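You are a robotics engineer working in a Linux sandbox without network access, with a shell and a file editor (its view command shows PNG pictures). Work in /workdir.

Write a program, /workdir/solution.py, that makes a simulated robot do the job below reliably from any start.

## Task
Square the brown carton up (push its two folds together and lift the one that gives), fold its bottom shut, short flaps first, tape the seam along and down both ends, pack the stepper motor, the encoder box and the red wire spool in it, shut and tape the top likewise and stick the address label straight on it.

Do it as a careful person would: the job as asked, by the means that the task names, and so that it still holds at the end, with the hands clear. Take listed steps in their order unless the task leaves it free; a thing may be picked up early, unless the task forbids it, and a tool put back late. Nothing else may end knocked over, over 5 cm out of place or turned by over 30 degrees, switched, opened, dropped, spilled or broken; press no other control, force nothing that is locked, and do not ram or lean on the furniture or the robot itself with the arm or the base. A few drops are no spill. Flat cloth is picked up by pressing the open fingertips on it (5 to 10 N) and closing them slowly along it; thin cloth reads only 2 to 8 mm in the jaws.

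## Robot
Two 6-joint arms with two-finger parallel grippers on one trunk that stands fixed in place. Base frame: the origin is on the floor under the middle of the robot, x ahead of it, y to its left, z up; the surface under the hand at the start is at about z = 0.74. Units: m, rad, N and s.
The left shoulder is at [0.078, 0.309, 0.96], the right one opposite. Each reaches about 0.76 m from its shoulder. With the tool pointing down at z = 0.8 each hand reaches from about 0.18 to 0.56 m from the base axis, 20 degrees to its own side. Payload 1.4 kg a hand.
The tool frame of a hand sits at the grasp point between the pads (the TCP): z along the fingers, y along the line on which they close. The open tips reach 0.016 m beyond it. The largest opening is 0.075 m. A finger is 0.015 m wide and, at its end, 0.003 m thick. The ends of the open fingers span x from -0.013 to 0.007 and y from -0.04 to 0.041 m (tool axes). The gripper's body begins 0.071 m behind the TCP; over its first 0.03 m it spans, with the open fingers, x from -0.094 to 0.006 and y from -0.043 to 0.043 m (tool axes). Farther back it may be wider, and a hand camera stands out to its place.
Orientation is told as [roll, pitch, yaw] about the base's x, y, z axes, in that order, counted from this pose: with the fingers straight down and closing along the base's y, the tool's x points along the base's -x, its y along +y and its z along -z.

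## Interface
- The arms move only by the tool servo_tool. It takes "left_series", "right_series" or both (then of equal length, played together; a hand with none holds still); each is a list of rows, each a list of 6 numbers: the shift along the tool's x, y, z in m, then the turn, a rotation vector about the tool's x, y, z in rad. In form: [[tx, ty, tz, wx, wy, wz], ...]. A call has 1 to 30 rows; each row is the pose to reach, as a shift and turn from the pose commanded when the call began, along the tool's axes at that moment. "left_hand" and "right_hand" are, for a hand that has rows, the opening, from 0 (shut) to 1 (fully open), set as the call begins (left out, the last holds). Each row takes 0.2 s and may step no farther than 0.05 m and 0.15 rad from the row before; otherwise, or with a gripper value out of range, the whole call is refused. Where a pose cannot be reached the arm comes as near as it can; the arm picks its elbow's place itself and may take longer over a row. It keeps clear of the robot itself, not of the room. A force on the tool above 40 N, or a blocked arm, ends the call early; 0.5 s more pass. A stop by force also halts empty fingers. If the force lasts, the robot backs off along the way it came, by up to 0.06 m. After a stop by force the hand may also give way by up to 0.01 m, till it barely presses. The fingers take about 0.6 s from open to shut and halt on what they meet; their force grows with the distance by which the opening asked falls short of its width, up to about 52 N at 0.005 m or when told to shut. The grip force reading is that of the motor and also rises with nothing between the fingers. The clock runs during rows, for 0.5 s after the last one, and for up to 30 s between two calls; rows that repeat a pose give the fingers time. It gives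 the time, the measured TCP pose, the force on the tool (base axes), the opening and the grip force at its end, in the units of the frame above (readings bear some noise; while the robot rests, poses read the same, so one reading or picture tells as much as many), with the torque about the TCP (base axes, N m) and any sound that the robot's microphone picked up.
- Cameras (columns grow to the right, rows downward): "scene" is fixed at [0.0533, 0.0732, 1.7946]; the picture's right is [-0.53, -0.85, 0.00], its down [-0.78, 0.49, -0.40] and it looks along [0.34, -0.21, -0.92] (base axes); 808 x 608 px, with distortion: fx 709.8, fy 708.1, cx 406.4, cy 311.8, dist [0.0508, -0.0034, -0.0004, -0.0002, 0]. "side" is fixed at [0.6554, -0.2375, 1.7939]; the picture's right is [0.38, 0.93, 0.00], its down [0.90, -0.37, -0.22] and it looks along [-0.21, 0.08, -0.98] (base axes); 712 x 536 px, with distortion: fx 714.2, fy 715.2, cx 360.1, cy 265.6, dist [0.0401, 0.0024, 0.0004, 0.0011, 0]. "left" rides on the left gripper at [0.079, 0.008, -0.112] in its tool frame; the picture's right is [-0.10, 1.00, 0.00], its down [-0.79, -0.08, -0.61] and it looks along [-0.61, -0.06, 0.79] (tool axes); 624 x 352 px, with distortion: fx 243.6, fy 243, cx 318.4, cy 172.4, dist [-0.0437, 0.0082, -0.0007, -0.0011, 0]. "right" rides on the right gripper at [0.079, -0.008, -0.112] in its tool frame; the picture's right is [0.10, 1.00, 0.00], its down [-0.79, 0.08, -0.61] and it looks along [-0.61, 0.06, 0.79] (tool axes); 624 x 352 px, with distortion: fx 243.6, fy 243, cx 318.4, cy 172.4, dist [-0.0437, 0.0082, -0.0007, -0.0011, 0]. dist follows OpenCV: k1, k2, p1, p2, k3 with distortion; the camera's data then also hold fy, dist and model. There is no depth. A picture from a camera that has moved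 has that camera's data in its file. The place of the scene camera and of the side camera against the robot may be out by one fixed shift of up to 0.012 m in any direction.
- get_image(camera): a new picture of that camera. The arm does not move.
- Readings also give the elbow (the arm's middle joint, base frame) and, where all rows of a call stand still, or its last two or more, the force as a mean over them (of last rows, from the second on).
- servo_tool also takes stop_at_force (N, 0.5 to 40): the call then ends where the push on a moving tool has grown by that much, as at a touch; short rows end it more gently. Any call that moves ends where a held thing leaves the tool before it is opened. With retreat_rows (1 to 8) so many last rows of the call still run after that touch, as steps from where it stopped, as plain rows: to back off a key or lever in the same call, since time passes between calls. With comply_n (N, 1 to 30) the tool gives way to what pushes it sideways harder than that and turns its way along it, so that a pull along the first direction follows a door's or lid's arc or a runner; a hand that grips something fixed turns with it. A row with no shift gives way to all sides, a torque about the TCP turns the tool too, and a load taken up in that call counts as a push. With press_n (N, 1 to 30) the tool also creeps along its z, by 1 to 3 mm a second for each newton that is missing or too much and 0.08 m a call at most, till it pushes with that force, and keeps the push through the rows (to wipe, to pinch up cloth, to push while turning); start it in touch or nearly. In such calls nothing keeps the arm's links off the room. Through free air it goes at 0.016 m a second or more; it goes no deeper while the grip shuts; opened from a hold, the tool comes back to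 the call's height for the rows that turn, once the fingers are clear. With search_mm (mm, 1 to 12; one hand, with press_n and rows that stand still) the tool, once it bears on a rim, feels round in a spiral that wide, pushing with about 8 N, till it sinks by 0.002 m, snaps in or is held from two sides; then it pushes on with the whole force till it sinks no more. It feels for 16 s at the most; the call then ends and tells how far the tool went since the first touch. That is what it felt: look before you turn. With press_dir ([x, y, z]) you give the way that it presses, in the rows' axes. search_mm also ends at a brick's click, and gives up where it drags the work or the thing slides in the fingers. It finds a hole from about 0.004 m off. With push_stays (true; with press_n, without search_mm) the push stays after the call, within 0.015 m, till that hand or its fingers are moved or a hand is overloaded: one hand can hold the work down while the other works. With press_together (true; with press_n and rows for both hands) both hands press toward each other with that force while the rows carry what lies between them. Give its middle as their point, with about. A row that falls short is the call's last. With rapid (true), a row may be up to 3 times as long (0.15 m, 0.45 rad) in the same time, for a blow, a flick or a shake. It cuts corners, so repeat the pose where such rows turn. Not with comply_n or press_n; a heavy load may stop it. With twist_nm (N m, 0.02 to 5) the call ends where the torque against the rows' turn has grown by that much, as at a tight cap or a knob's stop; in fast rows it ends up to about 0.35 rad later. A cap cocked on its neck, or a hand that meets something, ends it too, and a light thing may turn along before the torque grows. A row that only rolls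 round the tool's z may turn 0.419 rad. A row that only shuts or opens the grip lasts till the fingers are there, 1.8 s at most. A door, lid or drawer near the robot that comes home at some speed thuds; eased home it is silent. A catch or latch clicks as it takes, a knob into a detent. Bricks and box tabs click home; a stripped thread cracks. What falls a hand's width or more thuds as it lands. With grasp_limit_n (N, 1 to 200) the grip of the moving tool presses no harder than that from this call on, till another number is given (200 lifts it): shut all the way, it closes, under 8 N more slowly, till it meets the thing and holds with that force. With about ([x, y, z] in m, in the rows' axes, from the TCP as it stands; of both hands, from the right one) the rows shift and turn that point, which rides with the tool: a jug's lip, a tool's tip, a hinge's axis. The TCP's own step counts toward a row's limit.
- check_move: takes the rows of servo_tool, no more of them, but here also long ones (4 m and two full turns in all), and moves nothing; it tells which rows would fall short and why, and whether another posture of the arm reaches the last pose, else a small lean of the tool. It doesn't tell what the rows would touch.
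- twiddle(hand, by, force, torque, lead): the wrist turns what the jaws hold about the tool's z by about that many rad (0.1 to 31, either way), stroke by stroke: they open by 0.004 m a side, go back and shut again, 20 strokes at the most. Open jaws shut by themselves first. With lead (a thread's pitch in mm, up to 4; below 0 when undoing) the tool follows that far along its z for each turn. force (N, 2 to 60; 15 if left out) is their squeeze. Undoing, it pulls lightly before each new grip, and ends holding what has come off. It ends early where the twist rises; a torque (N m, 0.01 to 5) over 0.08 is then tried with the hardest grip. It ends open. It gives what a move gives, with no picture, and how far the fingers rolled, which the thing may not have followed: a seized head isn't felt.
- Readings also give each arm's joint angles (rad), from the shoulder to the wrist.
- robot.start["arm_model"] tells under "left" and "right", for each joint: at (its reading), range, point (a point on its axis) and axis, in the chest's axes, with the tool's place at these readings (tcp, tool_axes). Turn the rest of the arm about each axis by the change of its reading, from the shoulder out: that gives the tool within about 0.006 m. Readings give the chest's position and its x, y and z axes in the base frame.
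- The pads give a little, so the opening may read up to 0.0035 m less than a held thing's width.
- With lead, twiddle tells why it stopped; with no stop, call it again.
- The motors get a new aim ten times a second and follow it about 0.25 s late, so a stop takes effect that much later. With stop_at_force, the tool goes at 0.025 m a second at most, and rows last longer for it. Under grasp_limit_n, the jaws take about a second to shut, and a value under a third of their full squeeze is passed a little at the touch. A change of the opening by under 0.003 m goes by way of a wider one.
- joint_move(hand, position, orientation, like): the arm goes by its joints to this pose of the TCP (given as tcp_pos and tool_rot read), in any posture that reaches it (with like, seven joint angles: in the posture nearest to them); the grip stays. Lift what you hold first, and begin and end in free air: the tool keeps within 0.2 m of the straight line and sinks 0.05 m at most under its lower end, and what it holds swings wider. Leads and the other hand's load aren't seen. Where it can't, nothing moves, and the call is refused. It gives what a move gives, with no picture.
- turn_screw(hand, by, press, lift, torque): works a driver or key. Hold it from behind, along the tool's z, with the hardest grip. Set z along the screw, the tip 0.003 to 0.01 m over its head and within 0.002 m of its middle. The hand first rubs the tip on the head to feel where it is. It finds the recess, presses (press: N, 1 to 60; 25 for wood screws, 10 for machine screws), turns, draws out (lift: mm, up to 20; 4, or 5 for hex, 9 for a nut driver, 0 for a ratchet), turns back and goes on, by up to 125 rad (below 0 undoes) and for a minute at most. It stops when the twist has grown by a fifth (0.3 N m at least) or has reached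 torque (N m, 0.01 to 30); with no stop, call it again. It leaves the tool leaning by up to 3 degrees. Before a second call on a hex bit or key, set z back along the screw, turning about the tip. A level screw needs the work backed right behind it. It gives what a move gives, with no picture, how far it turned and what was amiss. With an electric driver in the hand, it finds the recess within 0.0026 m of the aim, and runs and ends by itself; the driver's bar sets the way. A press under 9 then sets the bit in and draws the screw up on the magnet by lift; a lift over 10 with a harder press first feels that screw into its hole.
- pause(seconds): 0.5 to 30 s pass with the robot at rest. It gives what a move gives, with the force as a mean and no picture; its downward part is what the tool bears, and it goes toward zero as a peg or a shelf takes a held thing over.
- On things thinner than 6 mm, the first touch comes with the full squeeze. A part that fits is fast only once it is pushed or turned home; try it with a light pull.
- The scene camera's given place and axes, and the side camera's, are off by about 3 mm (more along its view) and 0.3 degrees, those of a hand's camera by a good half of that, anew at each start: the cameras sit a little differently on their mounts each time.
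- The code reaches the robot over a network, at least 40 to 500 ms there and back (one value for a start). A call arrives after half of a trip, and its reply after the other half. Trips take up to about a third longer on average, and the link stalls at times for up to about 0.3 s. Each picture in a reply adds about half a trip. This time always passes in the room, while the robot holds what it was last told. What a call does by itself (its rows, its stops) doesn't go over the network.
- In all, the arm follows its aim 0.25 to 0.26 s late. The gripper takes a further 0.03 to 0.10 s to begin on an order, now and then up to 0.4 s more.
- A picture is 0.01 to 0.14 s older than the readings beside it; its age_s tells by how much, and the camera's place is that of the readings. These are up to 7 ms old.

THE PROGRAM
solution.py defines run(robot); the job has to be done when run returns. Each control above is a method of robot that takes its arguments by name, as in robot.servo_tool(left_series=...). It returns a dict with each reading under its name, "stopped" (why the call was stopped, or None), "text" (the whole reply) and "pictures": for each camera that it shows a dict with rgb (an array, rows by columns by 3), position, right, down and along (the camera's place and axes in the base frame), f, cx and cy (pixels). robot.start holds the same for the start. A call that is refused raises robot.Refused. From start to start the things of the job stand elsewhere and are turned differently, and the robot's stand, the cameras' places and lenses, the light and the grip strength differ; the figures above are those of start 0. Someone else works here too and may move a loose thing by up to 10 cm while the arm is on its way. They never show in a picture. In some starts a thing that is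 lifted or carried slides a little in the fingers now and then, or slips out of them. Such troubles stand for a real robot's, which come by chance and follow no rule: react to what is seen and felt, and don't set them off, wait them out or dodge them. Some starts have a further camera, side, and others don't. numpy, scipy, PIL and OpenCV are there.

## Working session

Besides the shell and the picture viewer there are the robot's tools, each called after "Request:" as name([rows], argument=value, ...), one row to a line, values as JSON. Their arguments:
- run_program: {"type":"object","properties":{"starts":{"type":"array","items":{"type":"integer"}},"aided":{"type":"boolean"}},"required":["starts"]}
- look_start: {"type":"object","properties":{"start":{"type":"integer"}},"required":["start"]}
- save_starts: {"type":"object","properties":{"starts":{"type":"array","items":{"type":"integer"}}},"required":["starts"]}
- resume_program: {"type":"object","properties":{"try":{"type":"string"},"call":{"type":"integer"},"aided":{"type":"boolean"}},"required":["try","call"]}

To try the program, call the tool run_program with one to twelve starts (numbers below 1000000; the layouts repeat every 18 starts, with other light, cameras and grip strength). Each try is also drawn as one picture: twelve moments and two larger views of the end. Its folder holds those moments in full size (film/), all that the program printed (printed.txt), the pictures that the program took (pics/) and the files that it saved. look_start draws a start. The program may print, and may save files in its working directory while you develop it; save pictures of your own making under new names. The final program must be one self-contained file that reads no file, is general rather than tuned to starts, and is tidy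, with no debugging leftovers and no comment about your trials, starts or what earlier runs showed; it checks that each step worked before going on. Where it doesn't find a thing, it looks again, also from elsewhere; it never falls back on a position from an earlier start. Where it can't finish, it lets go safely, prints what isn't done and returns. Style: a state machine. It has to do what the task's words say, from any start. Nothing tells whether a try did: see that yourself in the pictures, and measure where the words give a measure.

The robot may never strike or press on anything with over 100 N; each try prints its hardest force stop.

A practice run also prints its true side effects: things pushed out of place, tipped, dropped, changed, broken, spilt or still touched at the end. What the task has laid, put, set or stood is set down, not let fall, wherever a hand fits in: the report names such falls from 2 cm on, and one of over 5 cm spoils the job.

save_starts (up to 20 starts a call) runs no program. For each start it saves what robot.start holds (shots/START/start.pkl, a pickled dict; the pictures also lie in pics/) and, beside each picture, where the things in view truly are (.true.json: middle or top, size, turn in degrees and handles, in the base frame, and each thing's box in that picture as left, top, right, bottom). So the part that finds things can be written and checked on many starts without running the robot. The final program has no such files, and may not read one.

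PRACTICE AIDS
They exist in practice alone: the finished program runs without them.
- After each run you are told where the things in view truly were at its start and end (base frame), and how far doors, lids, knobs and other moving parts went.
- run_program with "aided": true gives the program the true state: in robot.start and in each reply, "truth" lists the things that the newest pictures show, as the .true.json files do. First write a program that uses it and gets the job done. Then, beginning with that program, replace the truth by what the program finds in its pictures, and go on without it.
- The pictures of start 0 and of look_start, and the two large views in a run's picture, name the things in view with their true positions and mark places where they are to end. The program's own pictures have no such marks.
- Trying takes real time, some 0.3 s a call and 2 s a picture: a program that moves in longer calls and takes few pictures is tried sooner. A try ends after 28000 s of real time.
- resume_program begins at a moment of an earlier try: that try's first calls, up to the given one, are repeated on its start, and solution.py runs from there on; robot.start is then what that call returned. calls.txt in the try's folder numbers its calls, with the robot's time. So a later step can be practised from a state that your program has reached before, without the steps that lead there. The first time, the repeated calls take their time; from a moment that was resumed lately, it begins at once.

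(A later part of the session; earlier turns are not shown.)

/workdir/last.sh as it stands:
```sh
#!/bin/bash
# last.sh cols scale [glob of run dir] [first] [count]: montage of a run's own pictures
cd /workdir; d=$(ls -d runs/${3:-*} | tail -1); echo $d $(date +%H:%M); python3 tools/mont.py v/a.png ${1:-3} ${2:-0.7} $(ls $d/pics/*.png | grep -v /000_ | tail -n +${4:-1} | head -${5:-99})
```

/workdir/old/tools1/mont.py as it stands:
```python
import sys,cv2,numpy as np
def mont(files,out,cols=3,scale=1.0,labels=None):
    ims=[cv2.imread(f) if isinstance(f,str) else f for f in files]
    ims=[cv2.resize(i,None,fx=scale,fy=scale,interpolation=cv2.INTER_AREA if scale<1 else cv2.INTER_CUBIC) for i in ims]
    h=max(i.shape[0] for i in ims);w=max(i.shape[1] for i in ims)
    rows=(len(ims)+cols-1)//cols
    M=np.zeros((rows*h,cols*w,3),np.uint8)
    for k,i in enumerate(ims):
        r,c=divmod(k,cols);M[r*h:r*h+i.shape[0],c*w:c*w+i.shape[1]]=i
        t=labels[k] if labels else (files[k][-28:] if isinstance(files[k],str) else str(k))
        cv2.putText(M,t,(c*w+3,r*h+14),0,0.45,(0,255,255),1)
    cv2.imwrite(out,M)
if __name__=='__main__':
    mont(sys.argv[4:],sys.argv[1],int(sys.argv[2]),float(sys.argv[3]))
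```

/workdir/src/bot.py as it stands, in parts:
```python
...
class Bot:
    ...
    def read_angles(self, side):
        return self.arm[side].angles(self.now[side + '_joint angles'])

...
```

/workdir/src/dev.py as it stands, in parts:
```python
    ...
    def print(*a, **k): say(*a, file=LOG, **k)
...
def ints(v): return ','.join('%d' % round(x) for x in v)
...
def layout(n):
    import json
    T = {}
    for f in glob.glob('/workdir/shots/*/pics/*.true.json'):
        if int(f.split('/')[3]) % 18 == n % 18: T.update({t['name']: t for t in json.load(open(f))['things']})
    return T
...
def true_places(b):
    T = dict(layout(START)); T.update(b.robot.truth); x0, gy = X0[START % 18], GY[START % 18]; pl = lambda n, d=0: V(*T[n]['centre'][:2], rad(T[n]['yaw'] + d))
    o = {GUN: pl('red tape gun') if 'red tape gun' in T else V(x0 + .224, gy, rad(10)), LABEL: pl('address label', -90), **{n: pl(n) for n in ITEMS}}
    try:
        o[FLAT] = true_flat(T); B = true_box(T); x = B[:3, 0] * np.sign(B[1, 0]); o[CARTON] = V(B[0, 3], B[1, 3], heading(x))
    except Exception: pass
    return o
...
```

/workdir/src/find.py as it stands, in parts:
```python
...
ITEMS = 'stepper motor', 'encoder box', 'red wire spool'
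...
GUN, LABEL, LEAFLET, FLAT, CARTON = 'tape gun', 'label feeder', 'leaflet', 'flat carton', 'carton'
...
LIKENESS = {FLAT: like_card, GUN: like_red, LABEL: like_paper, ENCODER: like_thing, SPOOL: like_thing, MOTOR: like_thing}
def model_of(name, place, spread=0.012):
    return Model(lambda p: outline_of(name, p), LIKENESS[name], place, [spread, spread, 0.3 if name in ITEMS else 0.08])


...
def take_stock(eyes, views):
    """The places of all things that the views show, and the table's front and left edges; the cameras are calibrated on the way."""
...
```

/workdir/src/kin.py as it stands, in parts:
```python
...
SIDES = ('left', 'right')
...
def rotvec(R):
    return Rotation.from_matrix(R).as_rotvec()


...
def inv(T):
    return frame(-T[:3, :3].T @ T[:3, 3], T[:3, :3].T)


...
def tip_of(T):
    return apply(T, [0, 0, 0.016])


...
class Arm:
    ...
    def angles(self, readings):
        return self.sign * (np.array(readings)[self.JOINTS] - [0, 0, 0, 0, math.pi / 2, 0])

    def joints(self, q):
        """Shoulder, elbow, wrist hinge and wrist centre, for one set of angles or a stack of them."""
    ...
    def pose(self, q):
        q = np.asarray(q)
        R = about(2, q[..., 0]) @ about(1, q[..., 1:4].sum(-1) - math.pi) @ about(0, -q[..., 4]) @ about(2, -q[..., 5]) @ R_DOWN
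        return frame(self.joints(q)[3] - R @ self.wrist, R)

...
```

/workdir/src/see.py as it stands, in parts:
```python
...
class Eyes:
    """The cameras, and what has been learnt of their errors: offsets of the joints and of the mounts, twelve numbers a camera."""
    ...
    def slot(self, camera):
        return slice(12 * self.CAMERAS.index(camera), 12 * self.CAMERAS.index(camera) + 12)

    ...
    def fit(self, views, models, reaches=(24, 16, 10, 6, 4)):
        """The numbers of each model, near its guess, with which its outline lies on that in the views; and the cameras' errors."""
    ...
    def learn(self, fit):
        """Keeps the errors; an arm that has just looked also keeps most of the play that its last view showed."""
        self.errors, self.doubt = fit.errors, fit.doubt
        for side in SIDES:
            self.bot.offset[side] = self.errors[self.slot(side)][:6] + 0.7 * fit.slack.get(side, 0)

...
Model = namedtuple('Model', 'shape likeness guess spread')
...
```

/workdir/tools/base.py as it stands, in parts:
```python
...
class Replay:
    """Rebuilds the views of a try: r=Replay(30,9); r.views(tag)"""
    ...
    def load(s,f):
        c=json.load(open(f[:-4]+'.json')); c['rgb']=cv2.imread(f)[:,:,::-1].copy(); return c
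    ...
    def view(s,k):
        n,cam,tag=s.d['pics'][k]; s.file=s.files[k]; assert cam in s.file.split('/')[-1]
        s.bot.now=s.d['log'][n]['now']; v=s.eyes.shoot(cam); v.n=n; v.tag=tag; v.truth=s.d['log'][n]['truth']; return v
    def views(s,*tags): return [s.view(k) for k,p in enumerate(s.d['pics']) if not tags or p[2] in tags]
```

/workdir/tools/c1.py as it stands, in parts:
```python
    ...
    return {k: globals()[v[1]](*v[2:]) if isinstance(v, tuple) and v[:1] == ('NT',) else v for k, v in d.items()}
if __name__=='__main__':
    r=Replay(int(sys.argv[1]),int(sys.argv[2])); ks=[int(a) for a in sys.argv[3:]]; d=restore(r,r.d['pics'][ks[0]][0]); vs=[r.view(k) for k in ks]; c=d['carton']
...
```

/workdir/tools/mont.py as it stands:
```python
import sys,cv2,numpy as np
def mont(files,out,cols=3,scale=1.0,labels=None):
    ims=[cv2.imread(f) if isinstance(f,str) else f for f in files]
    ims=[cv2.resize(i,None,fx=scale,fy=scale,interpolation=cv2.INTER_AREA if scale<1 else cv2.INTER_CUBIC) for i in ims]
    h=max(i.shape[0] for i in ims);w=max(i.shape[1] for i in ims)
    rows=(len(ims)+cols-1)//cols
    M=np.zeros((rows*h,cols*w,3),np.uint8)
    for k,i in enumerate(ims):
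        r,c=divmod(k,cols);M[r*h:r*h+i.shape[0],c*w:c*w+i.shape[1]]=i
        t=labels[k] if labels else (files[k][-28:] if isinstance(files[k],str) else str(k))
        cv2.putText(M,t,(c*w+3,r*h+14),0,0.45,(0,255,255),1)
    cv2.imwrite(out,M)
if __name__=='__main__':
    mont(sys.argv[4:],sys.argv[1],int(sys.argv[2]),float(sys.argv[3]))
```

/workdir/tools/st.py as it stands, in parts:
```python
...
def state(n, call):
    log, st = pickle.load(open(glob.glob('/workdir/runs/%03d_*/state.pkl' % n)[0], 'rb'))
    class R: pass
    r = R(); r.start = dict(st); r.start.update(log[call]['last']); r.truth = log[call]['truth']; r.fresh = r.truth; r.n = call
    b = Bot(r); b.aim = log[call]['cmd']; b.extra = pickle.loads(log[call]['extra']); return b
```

```bash
cd /workdir && head -62 runs/036_start0/log.txt | cut -c1-200 | tail -42; echo; tail -22 runs/036_start12/log.txt | cut -c1-200; echo; tail -32 runs/036_start8/log.txt | cut -c1-200
```

```text
#55 dragged 0,2,0 -2,0,0 |l 358,-133,751 lag -17,28,-27 F 7,-9,5 |r 378,-336,749 lag 4,11,-10 F -4,-4,6 |C390,-163,742 y-92 t0 
== #56 t=112 align
#60 fit flat carton share 0.80 err -8,-1,1 
== #60 t=116 raise_fold
#60 best (-91 35 -89) 1.000 |l 328,-192,874 lag 1,-1,6 F 1,1,-2 |r 373,-279,887 lag 3,0,2 F -1,0,-3 |C390,-163,742 y-92 t0 
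#60 best (0 0 1) 0.816 |l 328,-192,874 lag 1,-1,6 F 1,1,-2 |r 373,-279,887 lag 3,0,2 F -1,0,-3 |C390,-163,742 y-92 t0 
#64 down |l 384,-38,739 lag 0,2,-13 F -1,2,4 |r 377,-452,734 lag -2,0,-6 F 0,0,4 |C390,-163,742 y-92 t0 
#67 touch 0,0,0 1,21,1 |l 383,-37,738 lag 1,2,-13 F -2,1,5 |r 375,-430,737 lag -2,29,0 F 1,-7,0 |C390,-152,742 y-91 t0 
#68 push 0.387 |l 383,-41,741 lag -3,-26,5 F 7,7,3 |r 374,-427,736 lag -12,48,0 F -1,-9,0 |C389,-152,742 y-92 t0 
#69 push 10 10 0.386 |l 383,-40,740 lag -2,-27,6 F 3,8,4 |r 373,-425,765 lag -10,47,1 F 5,-12,0 |C389,-151,750 y-92 t4 
#70 push 12 15 0.381 |l 383,-42,741 lag -3,-45,20 F 1,14,5 |r 373,-422,772 lag -16,70,3 F 2,-15,0 |C388,-151,752 y-92 t6 
#71 push 14 20 0.373 |l 383,-44,742 lag -5,-63,36 F -4,19,4 |r 371,-415,780 lag -21,87,5 F 0,-18,3 |C388,-151,742 y-92 t0 
#72 push 25 14 0.369 |l 383,-42,741 lag -2,-42,17 F 3,11,5 |r 370,-405,809 lag -10,58,-1 F -5,-8,3 |C387,-151,742 y-93 t0 
#73 push 40 10 0.357 |l 383,-40,739 lag -2,-27,6 F -6,11,5 |r 373,-382,842 lag -5,37,-4 F 0,-8,4 |C387,-152,742 y-93 t0 
#74 raised |l 384,-36,738 lag -8,13,-20 F 5,-1,3 |r 377,-301,874 lag 0,3,0 F -6,0,-3 |C387,-153,743 y-93 t0 
#75 free |l 383,-18,785 lag 1,1,3 F 4,-1,-1 |r 377,-424,868 lag -2,0,-1 F -2,1,0 |C388,-152,742 y-92 t0 
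== #75 t=145 square_up
#79 fit carton share 0.88 err -7,1,0 [-63   0   0   0   0]C388,-152,742 y-92 t0 rw:25 
#79 best (-91 50 -89) 0.983 |l 318,-88,951 lag -1,1,4 F 0,0,-1 |r 303,-315,963 lag 0,1,2 F 5,-3,2 |C388,-152,742 y-92 t0 rw:25 
#84 astride |l 379,-27,740 lag 3,1,-9 F -3,1,3 |r 373,-237,885 lag -1,1,2 F 4,-2,0 |C388,-151,742 y-92 t0 rw:24 
#87 alone |l 384,102,904 lag 2,1,5 F 9,0,-1 |r 371,-234,871 lag -1,1,1 F 2,-1,1 |C388,-151,742 y-92 t0 rw:24 
#88 over |l 384,102,904 lag 2,1,5 F 2,1,0 |r 364,-128,809 lag 1,2,0 F -1,0,1 |C388,-151,742 y-92 t0 rw:24 
#89 free |l 384,102,904 lag 2,1,5 F 1,0,-1 |r 361,-289,935 lag 2,-1,3 F -1,1,-4 |C388,-151,742 y-92 t0 rw:24 
== #89 t=172 square_up
#93 fit carton share 0.46 err -3,47,0 [-19   1   0   0  -1]C388,-151,742 y-92 t0 rw:24 
#93 fit carton share 0.55 err -57,24,2 [-40   0   0   0   0]C388,-151,742 y-92 t0 rw:24 
#93 best (-90 50 -89) 0.985 |l 319,3,965 lag 0,0,3 F 3,0,0 |r 306,-244,993 lag 0,0,1 F 2,1,2 |C388,-151,742 y-92 t0 rw:24 
#98 astride |l 325,-24,739 lag 5,1,-9 F -4,3,6 |r 322,-234,887 lag 1,0,1 F 2,-2,0 |C388,-151,742 y-92 t0 rw:24 
#101 alone |l 328,104,907 lag 2,1,3 F -6,-2,-1 |r 320,-233,874 lag 1,1,0 F 2,0,-1 |C388,-151,742 y-92 t0 rw:24 
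#102 over |l 327,104,907 lag 3,1,3 F 0,0,-1 |r 312,-126,813 lag 1,0,0 F -1,-2,0 |C388,-151,742 y-92 t0 rw:24 
#103 free |l 328,104,908 lag 2,1,2 F 0,0,0 |r 312,-288,934 lag 1,0,4 F -3,4,-2 |C388,-151,742 y-92 t0 rw:24 
== #103 t=206 square_up
#107 fit carton share 0.33 err -72,91,2 [16  0  0  0  0]C388,-151,742 y-92 t0 rw:24 
#107 fit carton share 0.57 err -3,41,0 [-19   1   0   0  -1]C388,-151,742 y-92 t0 rw:24 
#107 best (-91 50 -89) 0.807 |l 269,4,967 lag 2,0,3 F 0,1,-2 |r 261,-244,995 lag 0,0,0 F 3,-1,1 |C388,-151,742 y-92 t0 rw:24 
#112 astride |l 384,-34,740 lag 3,2,-10 F -3,1,5 |r 374,-242,885 lag 1,1,1 F 2,-2,-1 |C388,-151,742 y-92 t0 rw:24 
#115 alone |l 388,96,910 lag 2,1,0 F 8,0,-1 |r 371,-240,871 lag 1,1,1 F 2,-1,0 |C388,-151,742 y-92 t0 rw:24 
#116 over |l 388,95,909 lag 2,2,1 F 2,-1,0 |r 366,-132,810 lag 2,1,0 F -1,-1,-1 |C388,-151,742 y-92 t0 rw:24 
#117 free |l 388,95,909 lag 2,2,1 F 2,1,0 |r 363,-295,936 lag 1,0,2 F 0,2,-1 |C388,-151,742 y-92 t0 rw:24 
== #117 t=242 square_up
#121 fit carton share 0.46 err -3,44,0 [-19   1   0   0  -1]C388,-151,742 y-92 t0 rw:24 
#121 fit carton share 0.62 err -57,18,1 [-40   1   0   0  -1]C388,-151,742 y-92 t0 rw:24 

== #0 t=0 survey
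fla:-1,-6,0 tap:1,-7,0 lab:-1,-6,0 enc:0,-4,-1 red:-1,-6,0 ste:0,-6,-1
== #20 t=37 make_room
#22 fit red wire spool share 1.00 err -5,-9,0 
#22 take left red wire spool (0 0 148) 0.700 |l 407,-70,834 lag -1,0,-3 F 3,-4,1 |C402,-271,742 y-92 t0 
#26 gripped 0.000 1,1,-2 |l 425,-62,750 lag 2,0,2 F 1,0,0 |C402,-271,742 y-92 t0 
  File "solution.py", line 1107, in make_room
    self.set_aside(name)
  File "solution.py", line 1124, in set_aside
    plan = self.take(side, name, goals, boxes)
  File "solution.py", line 1163, in take
    raise Trouble('the %s was not gripped' % name)
<run_path>.Trouble: the red wire spool was not gripped

== #28 t=71 end
real 124 s, sim 71

#44 dragged -4,3,0 -19,1,0 |l 500,-95,747 lag -20,25,-33 F 9,-9,3 |r 485,-296,755 lag -45,9,-21 F 5,-3,5 |C512,-122,742 y-82 t0 rw:2 
#45 dragged -2,0,0 -4,-3,0 |l 497,-92,746 lag -22,25,-33 F 3,-3,4 |r 470,-292,755 lag -49,6,-20 F 6,-2,5 |C507,-120,742 y-85 t0 rw:2 
== #46 t=105 align
#50 fit flat carton share 0.83 err -15,-9,0 
== #50 t=111 raise_fold
#50 best (-84 35 -89) 1.000 |l 437,-147,872 lag 1,0,5 F 3,-3,0 |r 486,-233,888 lag -1,-1,-3 F 6,1,2 |C507,-120,742 y-85 t0 rw:2 
#50 best (0 0 -5) 1.000 |l 437,-147,872 lag 1,0,5 F 3,-3,0 |r 486,-233,888 lag -1,-1,-3 F 6,1,2 |C507,-120,742 y-85 t0 rw:2 
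#54 down |l 479,-3,732 lag 2,1,-2 F -8,3,3 |r 519,-415,745 lag 0,-1,-18 F -4,1,6 |C507,-120,742 y-85 t0 rw:2 
#57 touch 1,0,0 -7,47,-2 |l 480,-2,732 lag 1,0,-2 F -1,-1,2 |r 512,-366,745 lag 2,3,3 F 0,-1,0 |C509,-106,742 y-86 t0 rw:2 
#58 push 0.352 |l 478,-7,732 lag -4,-28,3 F -1,9,4 |r 511,-357,748 lag -9,50,-1 F 10,-10,-2 |C510,-101,742 y-86 t0 rw:2 
#59 push 10 10 0.353 |l 478,-7,732 lag -4,-28,3 F 1,8,4 |r 511,-355,774 lag -8,50,4 F 10,-11,-1 |C510,-100,750 y-86 t4 rw:2 
#60 push 12 15 0.348 |l 478,-9,733 lag -4,-48,17 F -6,16,6 |r 508,-352,783 lag -13,76,4 F -9,-12,1 |C510,-100,752 y-86 t6 rw:2 
#61 push 14 20 0.342 |l 481,-11,734 lag -10,-68,33 F -5,16,3 |r 508,-346,795 lag -21,99,2 F 2,-19,3 |C513,-102,742 y-87 t0 rw:19 
#62 push 25 14 0.341 |l 485,-10,733 lag -11,-43,14 F 10,8,1 |r 506,-340,819 lag -10,69,1 F -4,-11,2 |C515,-103,742 y-87 t0 rw:29 
#63 push 40 10 0.330 |l 485,-8,733 lag -11,-27,2 F 2,7,3 |r 506,-314,855 lag -6,43,-5 F -2,-8,3 |C515,-103,742 y-87 t0 rw:45 
#64 raised |l 485,-5,730 lag -16,16,-23 F -5,2,5 |r 502,-238,889 lag -1,4,-2 F 12,-1,4 |C515,-104,743 y-87 t0 rw:80 
#65 free |l 477,16,780 lag 0,2,2 F 1,-1,-2 |r 517,-360,875 lag 4,-1,2 F -8,1,-2 |C514,-102,742 y-86 t0 rw:25 
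== #65 t=140 square_up
#69 fit carton share 0.57 err -13,-16,1 [-66   0   0   0   0]C514,-102,742 y-86 t0 rw:25 
#69 best (-85 50 -89) 0.985 |l 432,-51,950 lag 0,-1,6 F 3,-1,0 |r 426,-282,965 lag -2,1,0 F -5,0,-5 |C514,-102,742 y-86 t0 rw:25 
#74 astride |l 491,6,734 lag 0,1,-6 F -4,1,2 |r 504,-214,891 lag -5,14,-10 F 1,-5,5 |C516,-91,742 y-86 t0 rw:75 
#76 STOPPED stopped in row 4 (right hand): the held thing left the tool; the commanded pose is now the measured one
  File "solution.py", line 1314, in square_up
    bot.move({'left': [shifted(stop, 0.02 * (along + EZ)), shifted(stop, 0.04 * along + 0.1 * EZ)]}, 0.15)
  File "solution.py", line 269, in move
    self.play({s: self.arm[s].solve(np.array(r[1:]))[0] for s, r in rows.items()}, **options)
  File "solution.py", line 260, in play
    raise Trouble('a move ended early: %s' % (self.now['stopped'] or 'out of reach'))
<run_path>.Trouble: a move ended early: stopped in row 4 (right hand): the held thing left the tool; the commanded pose is now the measured one

== #76 t=158 end
real 249 s, sim 158
```

```bash
cd /workdir && cat > /tmp/d3.py <<'EOF'
import pickle,numpy as np
np.set_printoptions(precision=1,suppress=True,linewidth=200)
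for s in (8,0,11):
    d=pickle.load(open(f'runs/036_start{s}/state.pkl','rb')); last=None
    print('start',s)
    for n,e in d['log'].items():
        o=np.degrees(np.r_[e['offset']['left'],e['offset']['right']])
        if (last is None or abs(o-last).max()>.05) and n<82: print(n,o[:6],o[6:])
        last=o
EOF
python3 /tmp/d3.py; grep -n "down\|touch\|push 0\|fit flat" runs/036_start11/log.txt | cut -c1-170 | head; head -22 runs/036_start8/log.txt | cut -c1-150
```

```text
start 8
1 [0.  0.  0.  1.5 0.  0. ] [0.  0.  0.  1.5 0.  0. ]
21 [-1.5  0.8  0.4  0.3  0.5  1.5] [ 2.2 -0.5 -0.8 -1.2  1.9  0.3]
23 [-1.5  0.8  0.4  0.5  0.6  1.6] [ 2.2 -0.5 -0.8 -1.2  1.9  0.3]
25 [-1.5  0.8  0.4  1.   0.5  1.6] [ 2.2 -0.6 -0.8 -1.2  1.9  0.3]
40 [-1.4  0.8  0.5  0.6  0.   1.7] [ 2.2 -0.7 -1.  -1.2  2.4  0.1]
51 [-1.4  0.8  0.5  0.6 -0.3  1.8] [ 2.2 -0.3 -0.7 -0.5  1.2 -0.1]
70 [-1.4  0.8  0.5  0.6  0.3  1.5] [ 2.2 -0.4 -0.8 -1.1  1.8  0.1]
start 0
1 [0.  0.  0.  1.5 0.  0. ] [0.  0.  0.  1.5 0.  0. ]
21 [-0.4  0.7  0.4  2.4 -3.2  1.6] [-1.6  0.8  0.7  1.5 -1.2  0.9]
23 [-0.4  0.6  0.3  2.5 -3.3  1.6] [-1.6  0.8  0.7  1.5 -1.2  0.9]
36 [-0.4  0.6  0.4  2.5 -3.1  1.7] [-1.6  0.8  0.7  1.5 -1.2  0.9]
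51 [-0.4  1.   0.4  3.1 -3.7  1.1] [-1.6  0.8  0.8  1.6 -1.7  1.1]
61 [-0.4  1.   0.3  2.9 -3.6  1.2] [-1.6  0.8  0.8  1.7 -1.3  0.8]
80 [-0.4  1.   0.2  2.7 -3.5  1.6] [-1.6  0.8  0.9  1.9 -1.5  0.9]
start 11
1 [0.  0.  0.  1.5 0.  0. ] [0.  0.  0.  1.5 0.  0. ]
21 [ 0.8 -0.2  0.1  0.6  0.7 -0.5] [ 0.4 -0.4 -0.8  1.3 -1.4  2.1]
23 [ 0.8 -0.2  0.1  0.7  0.8 -0.5] [ 0.4 -0.4 -0.9  1.3 -1.4  2.1]
36 [ 0.8 -0.1  0.2  0.7  0.9 -0.4] [ 0.4 -0.4 -0.8  1.3 -1.4  2.1]
51 [ 0.8 -0.1  0.2  0.8  0.4 -0.5] [ 0.4 -0.4 -0.9  1.2 -0.9  1.8]
63 [ 0.8 -0.   0.2  1.4  0.2 -0.8] [ 0.3 -0.1 -0.8  0.7 -1.3  2. ]
75 [ 0.7 -0.   0.2  1.1  0.5 -0.7] [ 0.4 -0.2 -0.9  0.7 -1.3  2.2]
15:#50 fit flat carton share 0.91 err 2,3,0 
23:#62 fit flat carton share 0.78 err 1,8,1 
31:#74 fit flat carton share 0.72 err 2,4,1 
39:#86 fit flat carton share 0.72 err 0,1,1 
43:#90 down |l 346,-41,743 lag -1,0,-14 F 0,1,6 |r 362,-456,743 lag -2,-1,-14 F -2,2,8 |C351,-169,742 y-89 t0 
44:#93 touch -2,0,0 1,37,0 |l 344,-42,742 lag 0,1,-14 F -2,3,6 |r 360,-418,745 lag -4,15,1 F 2,-5,-1 |C353,-151,742 y-89 t0 
45:#94 push 0.372 |l 344,-43,744 lag 6,-27,10 F -3,10,3 |r 360,-415,745 lag -20,46,0 F 0,-10,1 |C353,-151,742 y-89 t0 
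== #0 t=0 survey
fla:-3,-6,0 tap:-1,-7,1 lab:-5,-7,0 enc:-7,-6,0 red:-4,-7,0 ste:-2,-7,2
== #20 t=38 make_room
#22 fit stepper motor share 0.90 err -8,-8,-1 
#24 fit stepper motor share 0.65 err -10,-20,4 
#24 take left stepper motor (-9 32 0) 0.700 |l 573,65,837 lag 1,0,0 F -14,6,-2 |C511,-137,742 y-70 t0 
#28 gripped 0.042 2,-2,3 |l 609,52,759 lag -1,-1,-2 F -3,2,-1 |C511,-137,742 y-70 t0 rw:2 
#33 put 0.042 2,-2,1 |l 414,219,760 lag 6,-1,0 F -1,1,1 |C511,-137,742 y-70 t0 
== #35 t=82 make_room
== #35 t=82 align
#39 fit flat carton share 0.49 err -19,-6,1 
#39 left (-45 29 0) 1.000 |l 490,-147,872 lag 0,1,-4 F -2,2,1 |r 486,-251,884 lag 2,0,-1 F -2,-2,0 |C511,-137,742 y-70 t0 rw:2 
#39 right (90 19 0) 1.000 |l 490,-147,872 lag 0,1,-4 F -2,2,1 |r 486,-251,884 lag 2,0,-1 F -2,-2,0 |C511,-137,742 y-70 t0 rw:2 
#42 pressed |l 490,-112,745 lag -10,12,-33 F 2,-1,8 |r 532,-315,759 lag -7,-3,-30 F -12,2,10 |C511,-137,742 y-70 t0 rw:2 
#43 dragged -5,11,0 -41,11,0 |l 500,-103,746 lag -16,22,-33 F 2,-2,6 |r 507,-306,757 lag -47,8,-22 F 10,-4,3 |C515,-130,742 y-77 t0 rw:2 
#44 dragged -4,3,0 -19,1,0 |l 500,-95,747 lag -20,25,-33 F 9,-9,3 |r 485,-296,755 lag -45,9,-21 F 5,-3,5 |C512,-122,742 y-82 t0 rw:2 
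#45 dragged -2,0,0 -4,-3,0 |l 497,-92,746 lag -22,25,-33 F 3,-3,4 |r 470,-292,755 lag -49,6,-20 F 6,-2,5 |C507,-120,742 y-85 t0 rw:2 
== #46 t=105 align
#50 fit flat carton share 0.83 err -15,-9,0 
== #50 t=111 raise_fold
#50 best (-84 35 -89) 1.000 |l 437,-147,872 lag 1,0,5 F 3,-3,0 |r 486,-233,888 lag -1,-1,-3 F 6,1,2 |C507,-120,742 y-85 t0 rw:2 
#50 best (0 0 -5) 1.000 |l 437,-147,872 lag 1,0,5 F 3,-3,0 |r 486,-233,888 lag -1,-1,-3 F 6,1,2 |C507,-120,742 y-85 t0 rw:2 
```

```bash
cd /workdir && ./last.sh 3 0.7 036_start8 10 12; cat tools/base.py
```

```text
runs/036_start8 19:58
import os,sys,glob,pickle,json,time
for f in ('kin','bot','plan','see','find','carton','job'): exec(open('/workdir/src/%s.py'%f).read())
np.set_printoptions(precision=3,suppress=True,linewidth=220)
class Fake:
    Refused=KeyError
    def __init__(s,start): s.start=start
def shot(s): return pickle.load(open(f'/workdir/shots/{s}/start.pkl','rb'))
def describe(T):
    z = T[:3, 2]; y = heading(z); t = math.acos(-z[2]); r = rotvec(tilted(y, t).T @ T[:3, :3])[2]
    return '(%d %d %d)' % (deg(y), deg(t), deg(r))
def draw(view,parts,col=(0,255,0),im=None,gain=None):
    if im is None:
        im=view.rgb[:,:,::-1].astype(np.float32); im=np.clip(im*(gain or 130/im.mean()),0,255); im[view.hidden>0]=im[view.hidden>0]*.7+[60,0,0]; im=im.astype(np.uint8).copy()
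    if len(parts):
        for p in view.outline(parts,3): cv2.circle(im,(int(round(p[3])),int(round(p[4]))),0,col,-1)
    return im
def sheet(ims,cols,scale=1,name='/workdir/v/a.png'):
    h=max(i.shape[0] for i in ims); w=max(i.shape[1] for i in ims)
    ims=[cv2.copyMakeBorder(i,0,h-i.shape[0],0,w-i.shape[1],0) for i in ims]; ims+=[ims[0]*0]*(-len(ims)%cols)
    cv2.imwrite(name,cv2.resize(np.vstack([np.hstack(ims[i:i+cols]) for i in range(0,len(ims),cols)]),None,fx=scale,fy=scale,interpolation=cv2.INTER_AREA if scale<1 else cv2.INTER_CUBIC))
def label(im,t): return cv2.putText(im,str(t),(3,16),0,.6,(0,255,255),2)
exec(open('/workdir/src/dev.py').read())
class Replay:
    """Rebuilds the views of a try: r=Replay(30,9); r.views(tag)"""
    Refused=KeyError
    def __init__(s,n,start=None):
        s.dir=glob.glob('/workdir/runs/%03d_start%s'%(n,'*' if start is None else start))[0]; s.d=pickle.load(open(s.dir+'/state.pkl','rb'))
        s.no=int(s.dir.split('start')[-1]); s.files=sorted(f for f in glob.glob(s.dir+'/pics/*.png') if '/000_' not in f)
        s.start=dict(s.d['start']); s.start['pictures']=s.d.get('pictures') or {f.split('_')[-1][:-4]:s.load(f) for f in glob.glob(s.dir+'/pics/000_*.png')}
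        s.bot=Bot(s); s.eyes=Eyes(s.bot); s.truth=s.d['log'][max(s.d['log'])]['truth']
    def load(s,f):
        c=json.load(open(f[:-4]+'.json')); c['rgb']=cv2.imread(f)[:,:,::-1].copy(); return c
    def get_image(s,camera): return dict(pictures={camera:s.load(s.file)})
    def view(s,k):
        n,cam,tag=s.d['pics'][k]; s.file=s.files[k]; assert cam in s.file.split('/')[-1]
        s.bot.now=s.d['log'][n]['now']; v=s.eyes.shoot(cam); v.n=n; v.tag=tag; v.truth=s.d['log'][n]['truth']; return v
    def views(s,*tags): return [s.view(k) for k,p in enumerate(s.d['pics']) if not tags or p[2] in tags]
```

```bash
cd /workdir && cat > tools/k1.py <<'EOF'
# best constant offsets given the truth; tip error of the run's offsets at given calls
exec(open('/workdir/tools/base.py').read())
n,st=int(sys.argv[1]),int(sys.argv[2]); calls=[int(a) for a in sys.argv[3:]]
r=Replay(n,st); START=st
V0=r.views('survey'); T=dict(layout(st)); T.update(V0[-1].truth)
class B: pass
b=B(); b.robot=B(); b.robot.truth=V0[-1].truth; P=true_places(b)
take_stock(r.eyes,V0)
print('survey ',np.degrees(r.eyes.errors[:6]).round(1),np.degrees(r.eyes.errors[12:18]).round(1))
e2=Eyes(r.bot); e2.cast=r.eyes.cast; e2.errors=r.eyes.errors.copy()
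f=e2.fit(V0,[Model(model_of(k,P[k]).shape,LIKENESS[k],P[k],[.0005,.0005,.005]) for k in (FLAT,GUN,LABEL)+ITEMS],(14,10,8,6,4,3)); e2.learn(f._replace(slack={}))
sd=np.degrees(np.sqrt(f.doubt.diagonal()))
print('truth  ',np.degrees(f.errors[:6]).round(1),np.degrees(f.errors[12:18]).round(1),'share %.2f'%f.share, 'sd',sd[:6].round(1))
print('mounts',(1e3*f.errors[6:12]).round(1),(1e3*f.errors[18:24]).round(1))
for c in calls:
    e=r.d['log'][c]; r.bot.now=e['now']
    print(c,[ (ints(np.degrees(r.bot.read_angles(s))), ints(1e3*(tip_of(r.bot.arm[s].pose(r.bot.read_angles(s)+e['offset'][s]))-tip_of(r.bot.pose(s))))) for s in SIDES])
EOF
python3 tools/k1.py 36 8 57; python3 tools/k1.py 36 11 93; python3 tools/k1.py 36 0 67
```

```text
survey  [-1.5  0.8  0.4  0.3  0.5  1.5] [ 2.2 -0.5 -0.8 -1.2  1.9  0.3]
truth   [-1.1  0.7  0.3  0.3  0.1  2. ] [ 2.4 -0.5 -0.6 -2.   2.2  0.6] share 0.49 sd [0.1 0.3 0.5 0.6 0.4 0.4]
mounts [ -1.3  -0.3  -1.9  -6.  -10.9  -2.9] [ 2.2  4.7  0.3 -5.7  3.8  0.9]
57 [('-22,62,72,26,30,-35', '-3,-1,-2'), ('-9,65,56,61,-1,-12', '-7,1,-1')]
survey  [ 0.8 -0.2  0.1  0.6  0.7 -0.5] [ 0.4 -0.4 -0.8  1.3 -1.4  2.1]
truth   [ 0.7 -0.1 -0.   0.5  0.8 -0.5] [ 0.3 -0.2 -1.   1.3 -1.5  2.2] share 0.60 sd [0.1 0.3 0.5 0.6 0.4 0.4]
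mounts [ 2.   2.6 -0.7 -3.2  1.6 -0.3] [ 0.3 -0.9 -0.3  5.2  5.2  2.5]
93 [('-36,45,107,3,28,-42', '-3,2,-2'), ('-18,36,112,31,4,-22', '1,0,-1')]
survey  [-0.4  0.7  0.4  2.4 -3.2  1.6] [-1.6  0.8  0.7  1.5 -1.2  0.9]
truth   [-0.2  1.   0.4  1.4 -3.6  2. ] [-1.5  1.2  0.8  1.1 -1.6  1.4] share 0.59 sd [0.2 0.4 0.5 0.6 0.4 0.4]
mounts [ 1.   0.4  2.3 -0.   2.6  1.9] [-1.7 -0.9  2.6  1.5 -2.4  0.6]
67 [('-32,50,95,11,34,-37', '-5,1,0'), ('-16,39,106,30,7,-17', '-2,-2,3')]
```

View /workdir/v/a.png

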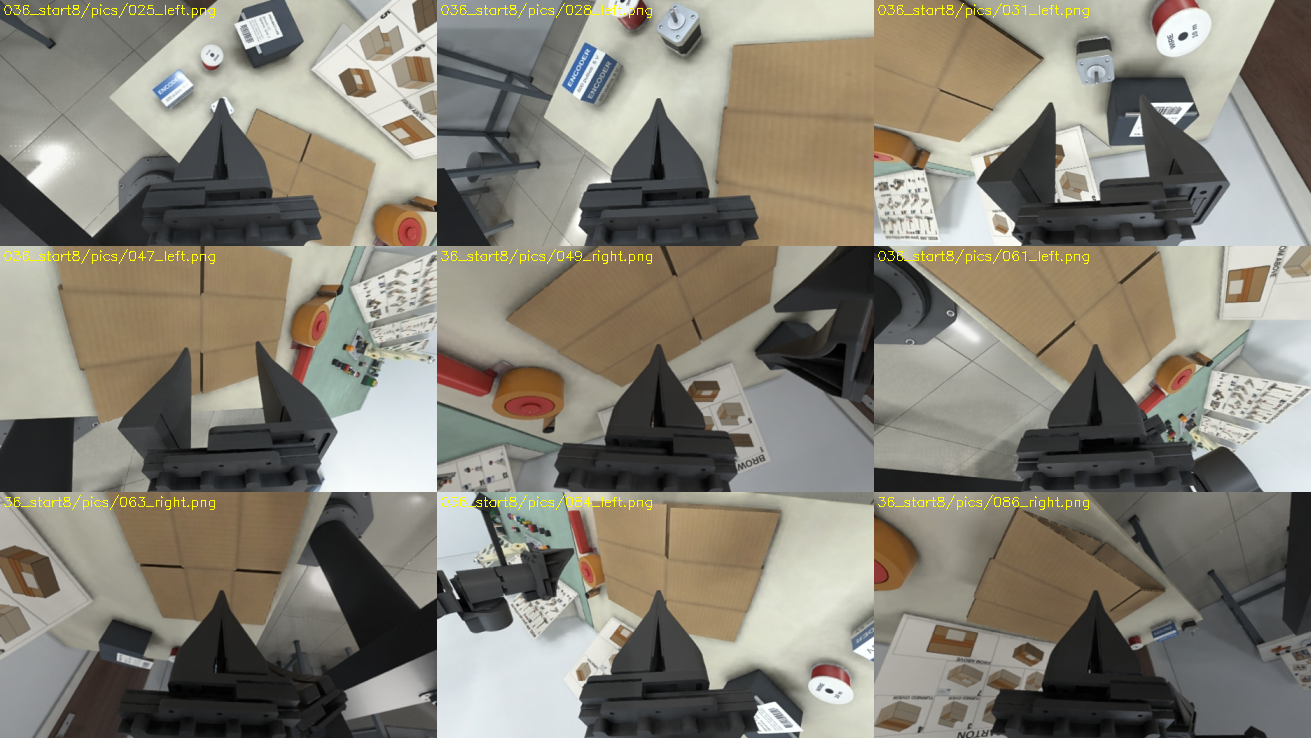

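```bash
cd /workdir && cat > tools/k2.py <<'EOF'
# per-view joint errors with the truth fixed
exec(open('/workdir/tools/base.py').read())
n,st=int(sys.argv[1]),int(sys.argv[2]); START=st
r=Replay(n,st); V0=r.views('survey'); take_stock(r.eyes,V0)
class B: pass
Eyes.SLACK=np.radians([.6,.1,.1,2.5,2.5,2.5])
for k,p in enumerate(r.d['pics'][:int(sys.argv[3])]):
    if p[1] not in SIDES: continue
    v=r.view(k); b=B(); b.robot=B(); b.robot.truth=v.truth; P=true_places(b)
    names=[k for k in (FLAT,GUN,LABEL)+ITEMS if k!=FLAT or p[2] in('survey','make_room','align')]
    ms=[Model(model_of(k,P[k]).shape,LIKENESS[k],P[k],[.0005,.0005,.005]) for k in names]
    f=r.eyes.fit([v],ms,(24,16,10,8,6,4,3)); s=p[1]; q=v.angles; a=r.bot.arm[s]; base=r.eyes.errors[r.eyes.slot(s)][:6]; e=f.errors[r.eyes.slot(s)][:6]+f.slack[s]
    print(p[0],s[0],'q',ints(np.degrees(q)),'d',np.degrees(e-base).round(1)[[0,3,4,5]],'tip',ints(1e3*(tip_of(a.pose(q+base))-tip_of(a.pose(q+e)))))
EOF
python3 tools/k2.py 36 8 16
```

```text
3 r q 29,1,91,73,34,-105 d [ 0.1 -0.5 -0.6  0.8] tip -1,-3,1
5 r q 6,25,100,40,54,-96 d [-0.9  1.4 -0.7  0.6] tip 5,7,4
7 r q -1,-18,114,72,6,-25 d [ 0.6 -0.5 -0.4  1.1] tip -2,-4,0
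9 r q -51,7,125,38,-63,93 d [ 0.4 -2.5  2.3  0.6] tip -4,5,5
14 l q 4,13,115,46,54,-96 d [ 0.5 -1.5  1.1 -0.5] tip -5,-2,-4
16 l q -21,5,86,77,11,10 d [ 0.4 -0.9  0.2  0.1] tip -5,0,-1
18 l q -53,-3,100,61,-24,95 d [-0.2  0.8 -1.2  0.7] tip 0,-3,-1
20 l q -48,37,61,73,-44,78 d [-0.1  0.8 -1.5  0.9] tip 0,-3,-3
22 l q -54,65,56,68,-49,93 d [-0.1  1.1 -1.   0.2] tip 1,-2,-3
24 l q -24,61,40,54,-5,-12 d [ 1.1  0.2 -2.5  1.8] tip -7,-19,-1
37 l q -50,46,75,17,-4,93 d [ 0.4 -0.5 -2.1  2. ] tip -9,-7,-2
39 r q -3,32,84,52,-16,16 d [-0.6 -1.1  0.3  1.5] tip -5,4,1
48 l q -56,56,47,48,-13,54 d [ 0.   0.4 -4.5  2.1] tip -10,-11,-5
50 r q 8,38,71,72,-12,-80 d [-0.2 -0.4 -0.9  0.9] tip -1,-2,0
```

```bash
cd /workdir && ls runs | tail -32 | tr '\n' ' '; cat > tools/k3.py <<'EOF'
# measures the true camera pose of each hand view against the truth; saves /tmp/views_TRY_START.pkl
exec(open('/workdir/tools/base.py').read())
class B: pass
for d in sys.argv[1:]:
    n,st=[int(x) for x in d.split('/')[-1].split('_start')]; START=st
    try:
        r=Replay(n,st); V0=r.views('survey'); take_stock(r.eyes,V0)
    except Exception as e: print(d,'skip',e); continue
    out=[]; base=r.eyes.errors.copy()
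    for k,p in enumerate(r.d['pics']):
        if p[1] not in SIDES or p[2] not in ('survey','make_room','align'): continue
        v=r.view(k); s=p[1]; b=B(); b.robot=B(); b.robot.truth=v.truth; P=true_places(b)
        names=[FLAT]+([GUN,LABEL]+list(ITEMS) if p[2]=='survey' else [GUN,LABEL])
        if p[2]=='make_room': names+=[i for i in ITEMS if i in r.d['log'][p[0]]['fresh']]
        r.eyes.doubt=np.diag(np.tile(np.r_[[1e-5]*6,[.02]*3,[.05]*3],4)**2); Eyes.SLACK=np.full(6,1e-5)
        ms=[Model(model_of(k,P[k]).shape,LIKENESS[k],P[k],[.0005,.0005,.005]) for k in names]
        f=r.eyes.fit([v],ms,(24,16,10,8,6,4,3)); sl=r.eyes.slot(s); D=inv(v.told)@v.pose
        now=r.d['log'][p[0]]['now']; prev=r.d['log'].get(p[0]-2,r.d['log'][1])['now']; a=r.bot.arm[s]; q=v.angles
        T=a.pose(q); J=np.array([np.r_[(a.pose(q+e)-T)[:3,3],rotvec(a.pose(q+e)[:3,:3]@T[:3,:3].T)] for e in 1e-5*np.eye(6)]).T/1e-5
        Jc=np.array([np.r_[E[:3,3],rotvec(E[:3,:3])] for e in 1e-5*np.eye(6) for E in [inv(v.told)@a.pose(q+e)@inv(T)@v.told]]).T/1e-5
        out.append(dict(run=(n,st),side=s,n=p[0],q=q,d=np.r_[D[:3,3],rotvec(D[:3,:3])],cov=f.doubt[sl,sl][6:,6:],Jc=Jc,tau=J.T@np.r_[now[s+'_force'],now[s+'_torque']],dq=q-a.angles(prev[s+'_joint angles']),T=T,told=v.told,joints=a.joints(q),J=J))
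    pickle.dump(out,open('/tmp/views_%d_%d.pkl'%(n,st),'wb')); print(d,len(out))
EOF
ls -d runs/03[3-6]_start* | xargs -P2 -n3 python3 tools/k3.py 2>&1 | tr '\n' ';'
```

```text
029_start12 029_start15 029_start16 029_start3 029_start4 029_start6 029_start7 029_start8 029_start9 030_start11 030_start16 030_start6 030_start7 030_start9 031_start13 032_start13 033_start0 033_start10 033_start17 033_start6 034_start0 034_start10 034_start11 034_start17 035_start1 035_start11 035_start12 035_start7 036_start0 036_start11 036_start12 036_start8 runs/033_start0 8;runs/033_start10 8;runs/033_start17 8;runs/033_start6 8;runs/034_start0 14;runs/034_start10 17;runs/035_start11 8;runs/035_start12 9;runs/035_start7 12;runs/034_start11 9;runs/034_start17 35;runs/035_start1 12;runs/036_start8 14;runs/036_start0 14;runs/036_start11 18;runs/036_start12 9;
```

```bash
cd /workdir && cat > tools/k4.py <<'EOF'
import glob,pickle,numpy as np
np.set_printoptions(precision=2,suppress=True,linewidth=200)
R=[v for f in glob.glob('/tmp/views_*.pkl') for v in pickle.load(open(f,'rb'))]
R=[v for v in R if np.sqrt(v['cov'].diagonal()[3:].max())<.02]
print(len(R))
rad=np.radians
def grav(v):
    # gravity torque the motors bear: hand 1 kg near the wrist, links
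    T=v['T']; J=v['J']; c=T[:3,:3]@[-.035,0,-.105]; F=np.array([0,0,9.8]); t=J.T@np.r_[F,np.cross(c,F)]
    s,e,h,w=v['joints']; out=np.array([np.cos(v['q'][0]),np.sin(v['q'][0]),0])
    for p,m,js in (((s+e)/2,1.2,[1]),((e+h)/2,1.,[1,2]),((h+w)/2,.4,[1,2,3])):
        for j in js: t[j]-=m*9.8*((p-v['joints'][j-1])@out)
    return t
for v in R: v['g']=grav(v)
keys=sorted({(v['run'][1],v['side']) for v in R})
def solve(feat,slack,verbose=True):
    F=[feat(v) for v in R]; m=F[0].shape[1]; n=12*len(keys)+6*m
    prior=np.r_[np.tile(np.r_[rad([1.3,.8,.8,2,1.8,1.5]),[.002]*3,[.0035]*3],len(keys)),[rad(3)]*6*m]
    rows=[]
    for v,f in zip(R,F):
        A=np.zeros((6,n)); k=12*keys.index((v['run'][1],v['side'])); A[:,k:k+6]=v['Jc']; A[:,k+6:k+12]=np.eye(6)
        for i in range(m): A[:,12*len(keys)+6*i:12*len(keys)+6*i+6]=v['Jc']*f[:,i]
        C=2*v['cov']+v['Jc']@np.diag(rad(slack)**2)@v['Jc'].T+np.diag([.0005]*3+[.001]*3)**2
        L=np.linalg.inv(np.linalg.cholesky(C)); rows.append((L@A,L@v['d'],np.linalg.slogdet(C)[1]))
    w=np.ones(len(R))
    for _ in range(6):
        H=np.diag(prior**-2.)+sum(a*A.T@A for a,(A,b,_) in zip(w,rows)); x=np.linalg.solve(H,sum(a*A.T@b for a,(A,b,_) in zip(w,rows)))
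        chi=np.array([((A@x-b)**2).sum() for A,b,_ in rows]); w=12/(6+chi)
    nll=.5*(12*np.log(1+chi/6).sum()+sum(r[2] for r in rows)+(x**2/prior**2).sum()+np.linalg.slogdet(H)[1]+2*np.log(prior).sum())
    sd=np.sqrt(np.linalg.inv(H).diagonal())
    print('nll %.1f median chi %.1f'%(nll,np.median(chi)))
    if verbose:
        for i in range(m): print('   ',np.degrees(x[12*len(keys)+6*i:][:6]),'+-',np.degrees(sd[12*len(keys)+6*i:][:6]))
    return x,chi
if __name__=='__main__':
    S=[.15,.2,.25,.7,.7,.7]; one=np.ones(6); c=lambda *a:np.column_stack(a)
    print('tau sd',np.std([v['tau'] for v in R],0),'g sd',np.std([v['g'] for v in R],0))
    for name,f in dict(const=lambda v:c(one),grav=lambda v:c(one,v['g']),gsign=lambda v:c(one,np.tanh(v['g']/.1)),tau=lambda v:c(one,v['tau']),dq=lambda v:c(one,np.sign(v['dq'])),sin=lambda v:c(one,np.sin(v['q']),np.cos(v['q'])),both=lambda v:c(one,v['g'],np.tanh(v['g']/.1),v['tau'])).items():
        print(name,end=' '); solve(f,S)
EOF
python3 tools/k4.py
```

```text
152
tau sd [0.86 0.58 1.43 1.02 0.18 0.22] g sd [0.   2.58 0.3  0.2  0.35 0.02]
const nll -3661.4 median chi 2.8
    [ 0.6   0.49 -0.53  0.5   0.13  0.25] +- [0.31 0.2  0.21 0.48 0.43 0.36]
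grav nll -3659.3 median chi 2.8
    [ 0.6   0.13 -1.75  0.38  0.12  0.23] +- [0.31 0.22 0.82 0.49 0.43 0.36]
    [-0.   -0.05 -0.25 -0.67 -0.07  1.55] +- [3.   0.01 0.17 0.37 0.18 2.23]
gsign nll -3653.5 median chi 2.8
    [ 0.6   0.24 -0.27  0.22  0.13  0.25] +- [0.31 2.12 2.12 0.51 0.43 0.36]
    [-0.   -0.24  0.27 -0.32  0.    0.3 ] +- [3.   2.12 2.12 0.22 0.07 0.35]
tau nll -3642.4 median chi 2.9
    [ 0.61  0.48 -0.53  0.5   0.13  0.26] +- [0.31 0.2  0.21 0.48 0.43 0.36]
    [-0.06  0.   -0.03  0.05  0.27  0.24] +- [0.03 0.08 0.05 0.08 0.34 0.31]
dq nll -3641.5 median chi 3.0
    [ 0.59  0.48 -0.52  0.49  0.12  0.28] +- [0.31 0.2  0.21 0.48 0.43 0.36]
    [-0.02 -0.01 -0.11 -0.15 -0.02 -0.1 ] +- [0.03 0.04 0.05 0.07 0.06 0.07]
sin nll -3655.7 median chi 2.9
    [-0.14  0.42 -1.9  -1.03  0.53  0.26] +- [0.37 0.48 0.64 1.35 0.5  0.36]
    [-0.32  0.17  1.56  0.96 -0.08 -0.09] +- [0.15 0.19 0.65 1.11 0.12 0.11]
    [ 0.8  -0.02  0.73  1.69 -0.52 -0.06] +- [0.22 0.46 0.19 0.82 0.33 0.13]
both nll -3633.5 median chi 2.9
    [ 0.6   0.05 -0.94  0.38  0.12  0.24] +- [0.31 2.12 2.16 0.52 0.43 0.36]
    [-0.   -0.06 -0.27 -0.62 -0.32  0.22] +- [3.   0.01 0.17 0.44 0.4  2.98]
    [-0.   -0.05  0.94 -0.03  0.1   0.3 ] +- [3.   2.12 2.16 0.26 0.16 0.46]
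    [-0.05 -0.04 -0.03  0.02  0.24  0.27] +- [0.03 0.08 0.05 0.08 0.34 0.31]
```

```bash
cd /workdir && cat > /tmp/k5.py <<'EOF'
exec(open('/workdir/tools/k4.py').read().split("if __name__")[0])
one=np.ones(6); c=lambda *a:np.column_stack(a)
def per(feat,sig,slack,show=False):
    tot=0; out={}
    for key in keys:
        Rk=[v for v in R if (v['run'][1],v['side'])==key]; F=[feat(v) for v in Rk]; m=F[0].shape[1]; n=12+6*m
        prior=np.r_[rad([1.3,.8,.8,2,1.8,1.5]),[.002]*3,[.0035]*3,rad(np.broadcast_to(sig,(m,6)).ravel())+1e-9]; rows=[]
        for v,f in zip(Rk,F):
            A=np.c_[v['Jc'],np.eye(6),np.hstack([v['Jc']*f[:,i] for i in range(m)])]
            C=2*v['cov']+v['Jc']@np.diag(rad(np.array(slack))**2)@v['Jc'].T+np.diag([.0005]*3+[.001]*3)**2
            L=np.linalg.inv(np.linalg.cholesky(C)); rows.append((L@A,L@v['d'],np.linalg.slogdet(C)[1]))
        w=np.ones(len(Rk))
        for _ in range(6):
            H=np.diag(prior**-2.)+sum(a*A.T@A for a,(A,b,_) in zip(w,rows)); x=np.linalg.solve(H,sum(a*A.T@b for a,(A,b,_) in zip(w,rows)))
            chi=np.array([((A@x-b)**2).sum() for A,b,_ in rows]); w=12/(6+chi)
        tot+=.5*(12*np.log(1+chi/6).sum()+sum(r[2] for r in rows)+(x**2/prior**2).sum()+np.linalg.slogdet(H)[1]+2*np.log(prior).sum())
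        if show: print(key,len(Rk),np.sort(chi)[::-1][:5].round(0),np.degrees(x[:6]).round(1), np.degrees(x[12:]).round(1) if m<3 else '')
    return round(tot,1)
S=np.array([.15,.2,.25,.7,.7,.7])
for k in (1,.5,.25,.1): print('const',k,per(lambda v:c(one),0,S*k))
for fr in (1,2,3):
  print('sin',fr,[per(lambda v:c(np.sin(fr*v['q']),np.cos(fr*v['q'])),s,S*.25) for s in (.2,.5,1,2)])
print('grav',[per(lambda v:c(v['g']/[1,5,3,1,1,1]),s,S*.25) for s in (.2,.5,1,2)])
print('gsign',[per(lambda v:c(np.tanh(v['g']/.1)),s,S*.25) for s in (.2,.5,1)])
print('dq',[per(lambda v:c(np.sign(v['dq'])),s,S*.25) for s in (.1,.2,.5)])
EOF
python3 /tmp/k5.py
```

```text
152
const 1 -3667.1
const 0.5 -3728.8
const 0.25 -3688.9
const 0.1 -3556.6
sin 1 [np.float64(-3724.9), np.float64(-3754.4), np.float64(-3734.3), np.float64(-3660.5)]
sin 2 [np.float64(-3740.5), np.float64(-3734.3), np.float64(-3676.8), np.float64(-3578.9)]
sin 3 [np.float64(-3743.2), np.float64(-3721.9), np.float64(-3649.3), np.float64(-3540.2)]
grav [np.float64(-3709.0), np.float64(-3732.4), np.float64(-3731.2), np.float64(-3707.2)]
gsign [np.float64(-3703.0), np.float64(-3704.6), np.float64(-3693.4)]
dq [np.float64(-3689.0), np.float64(-3677.3), np.float64(-3629.0)]
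```

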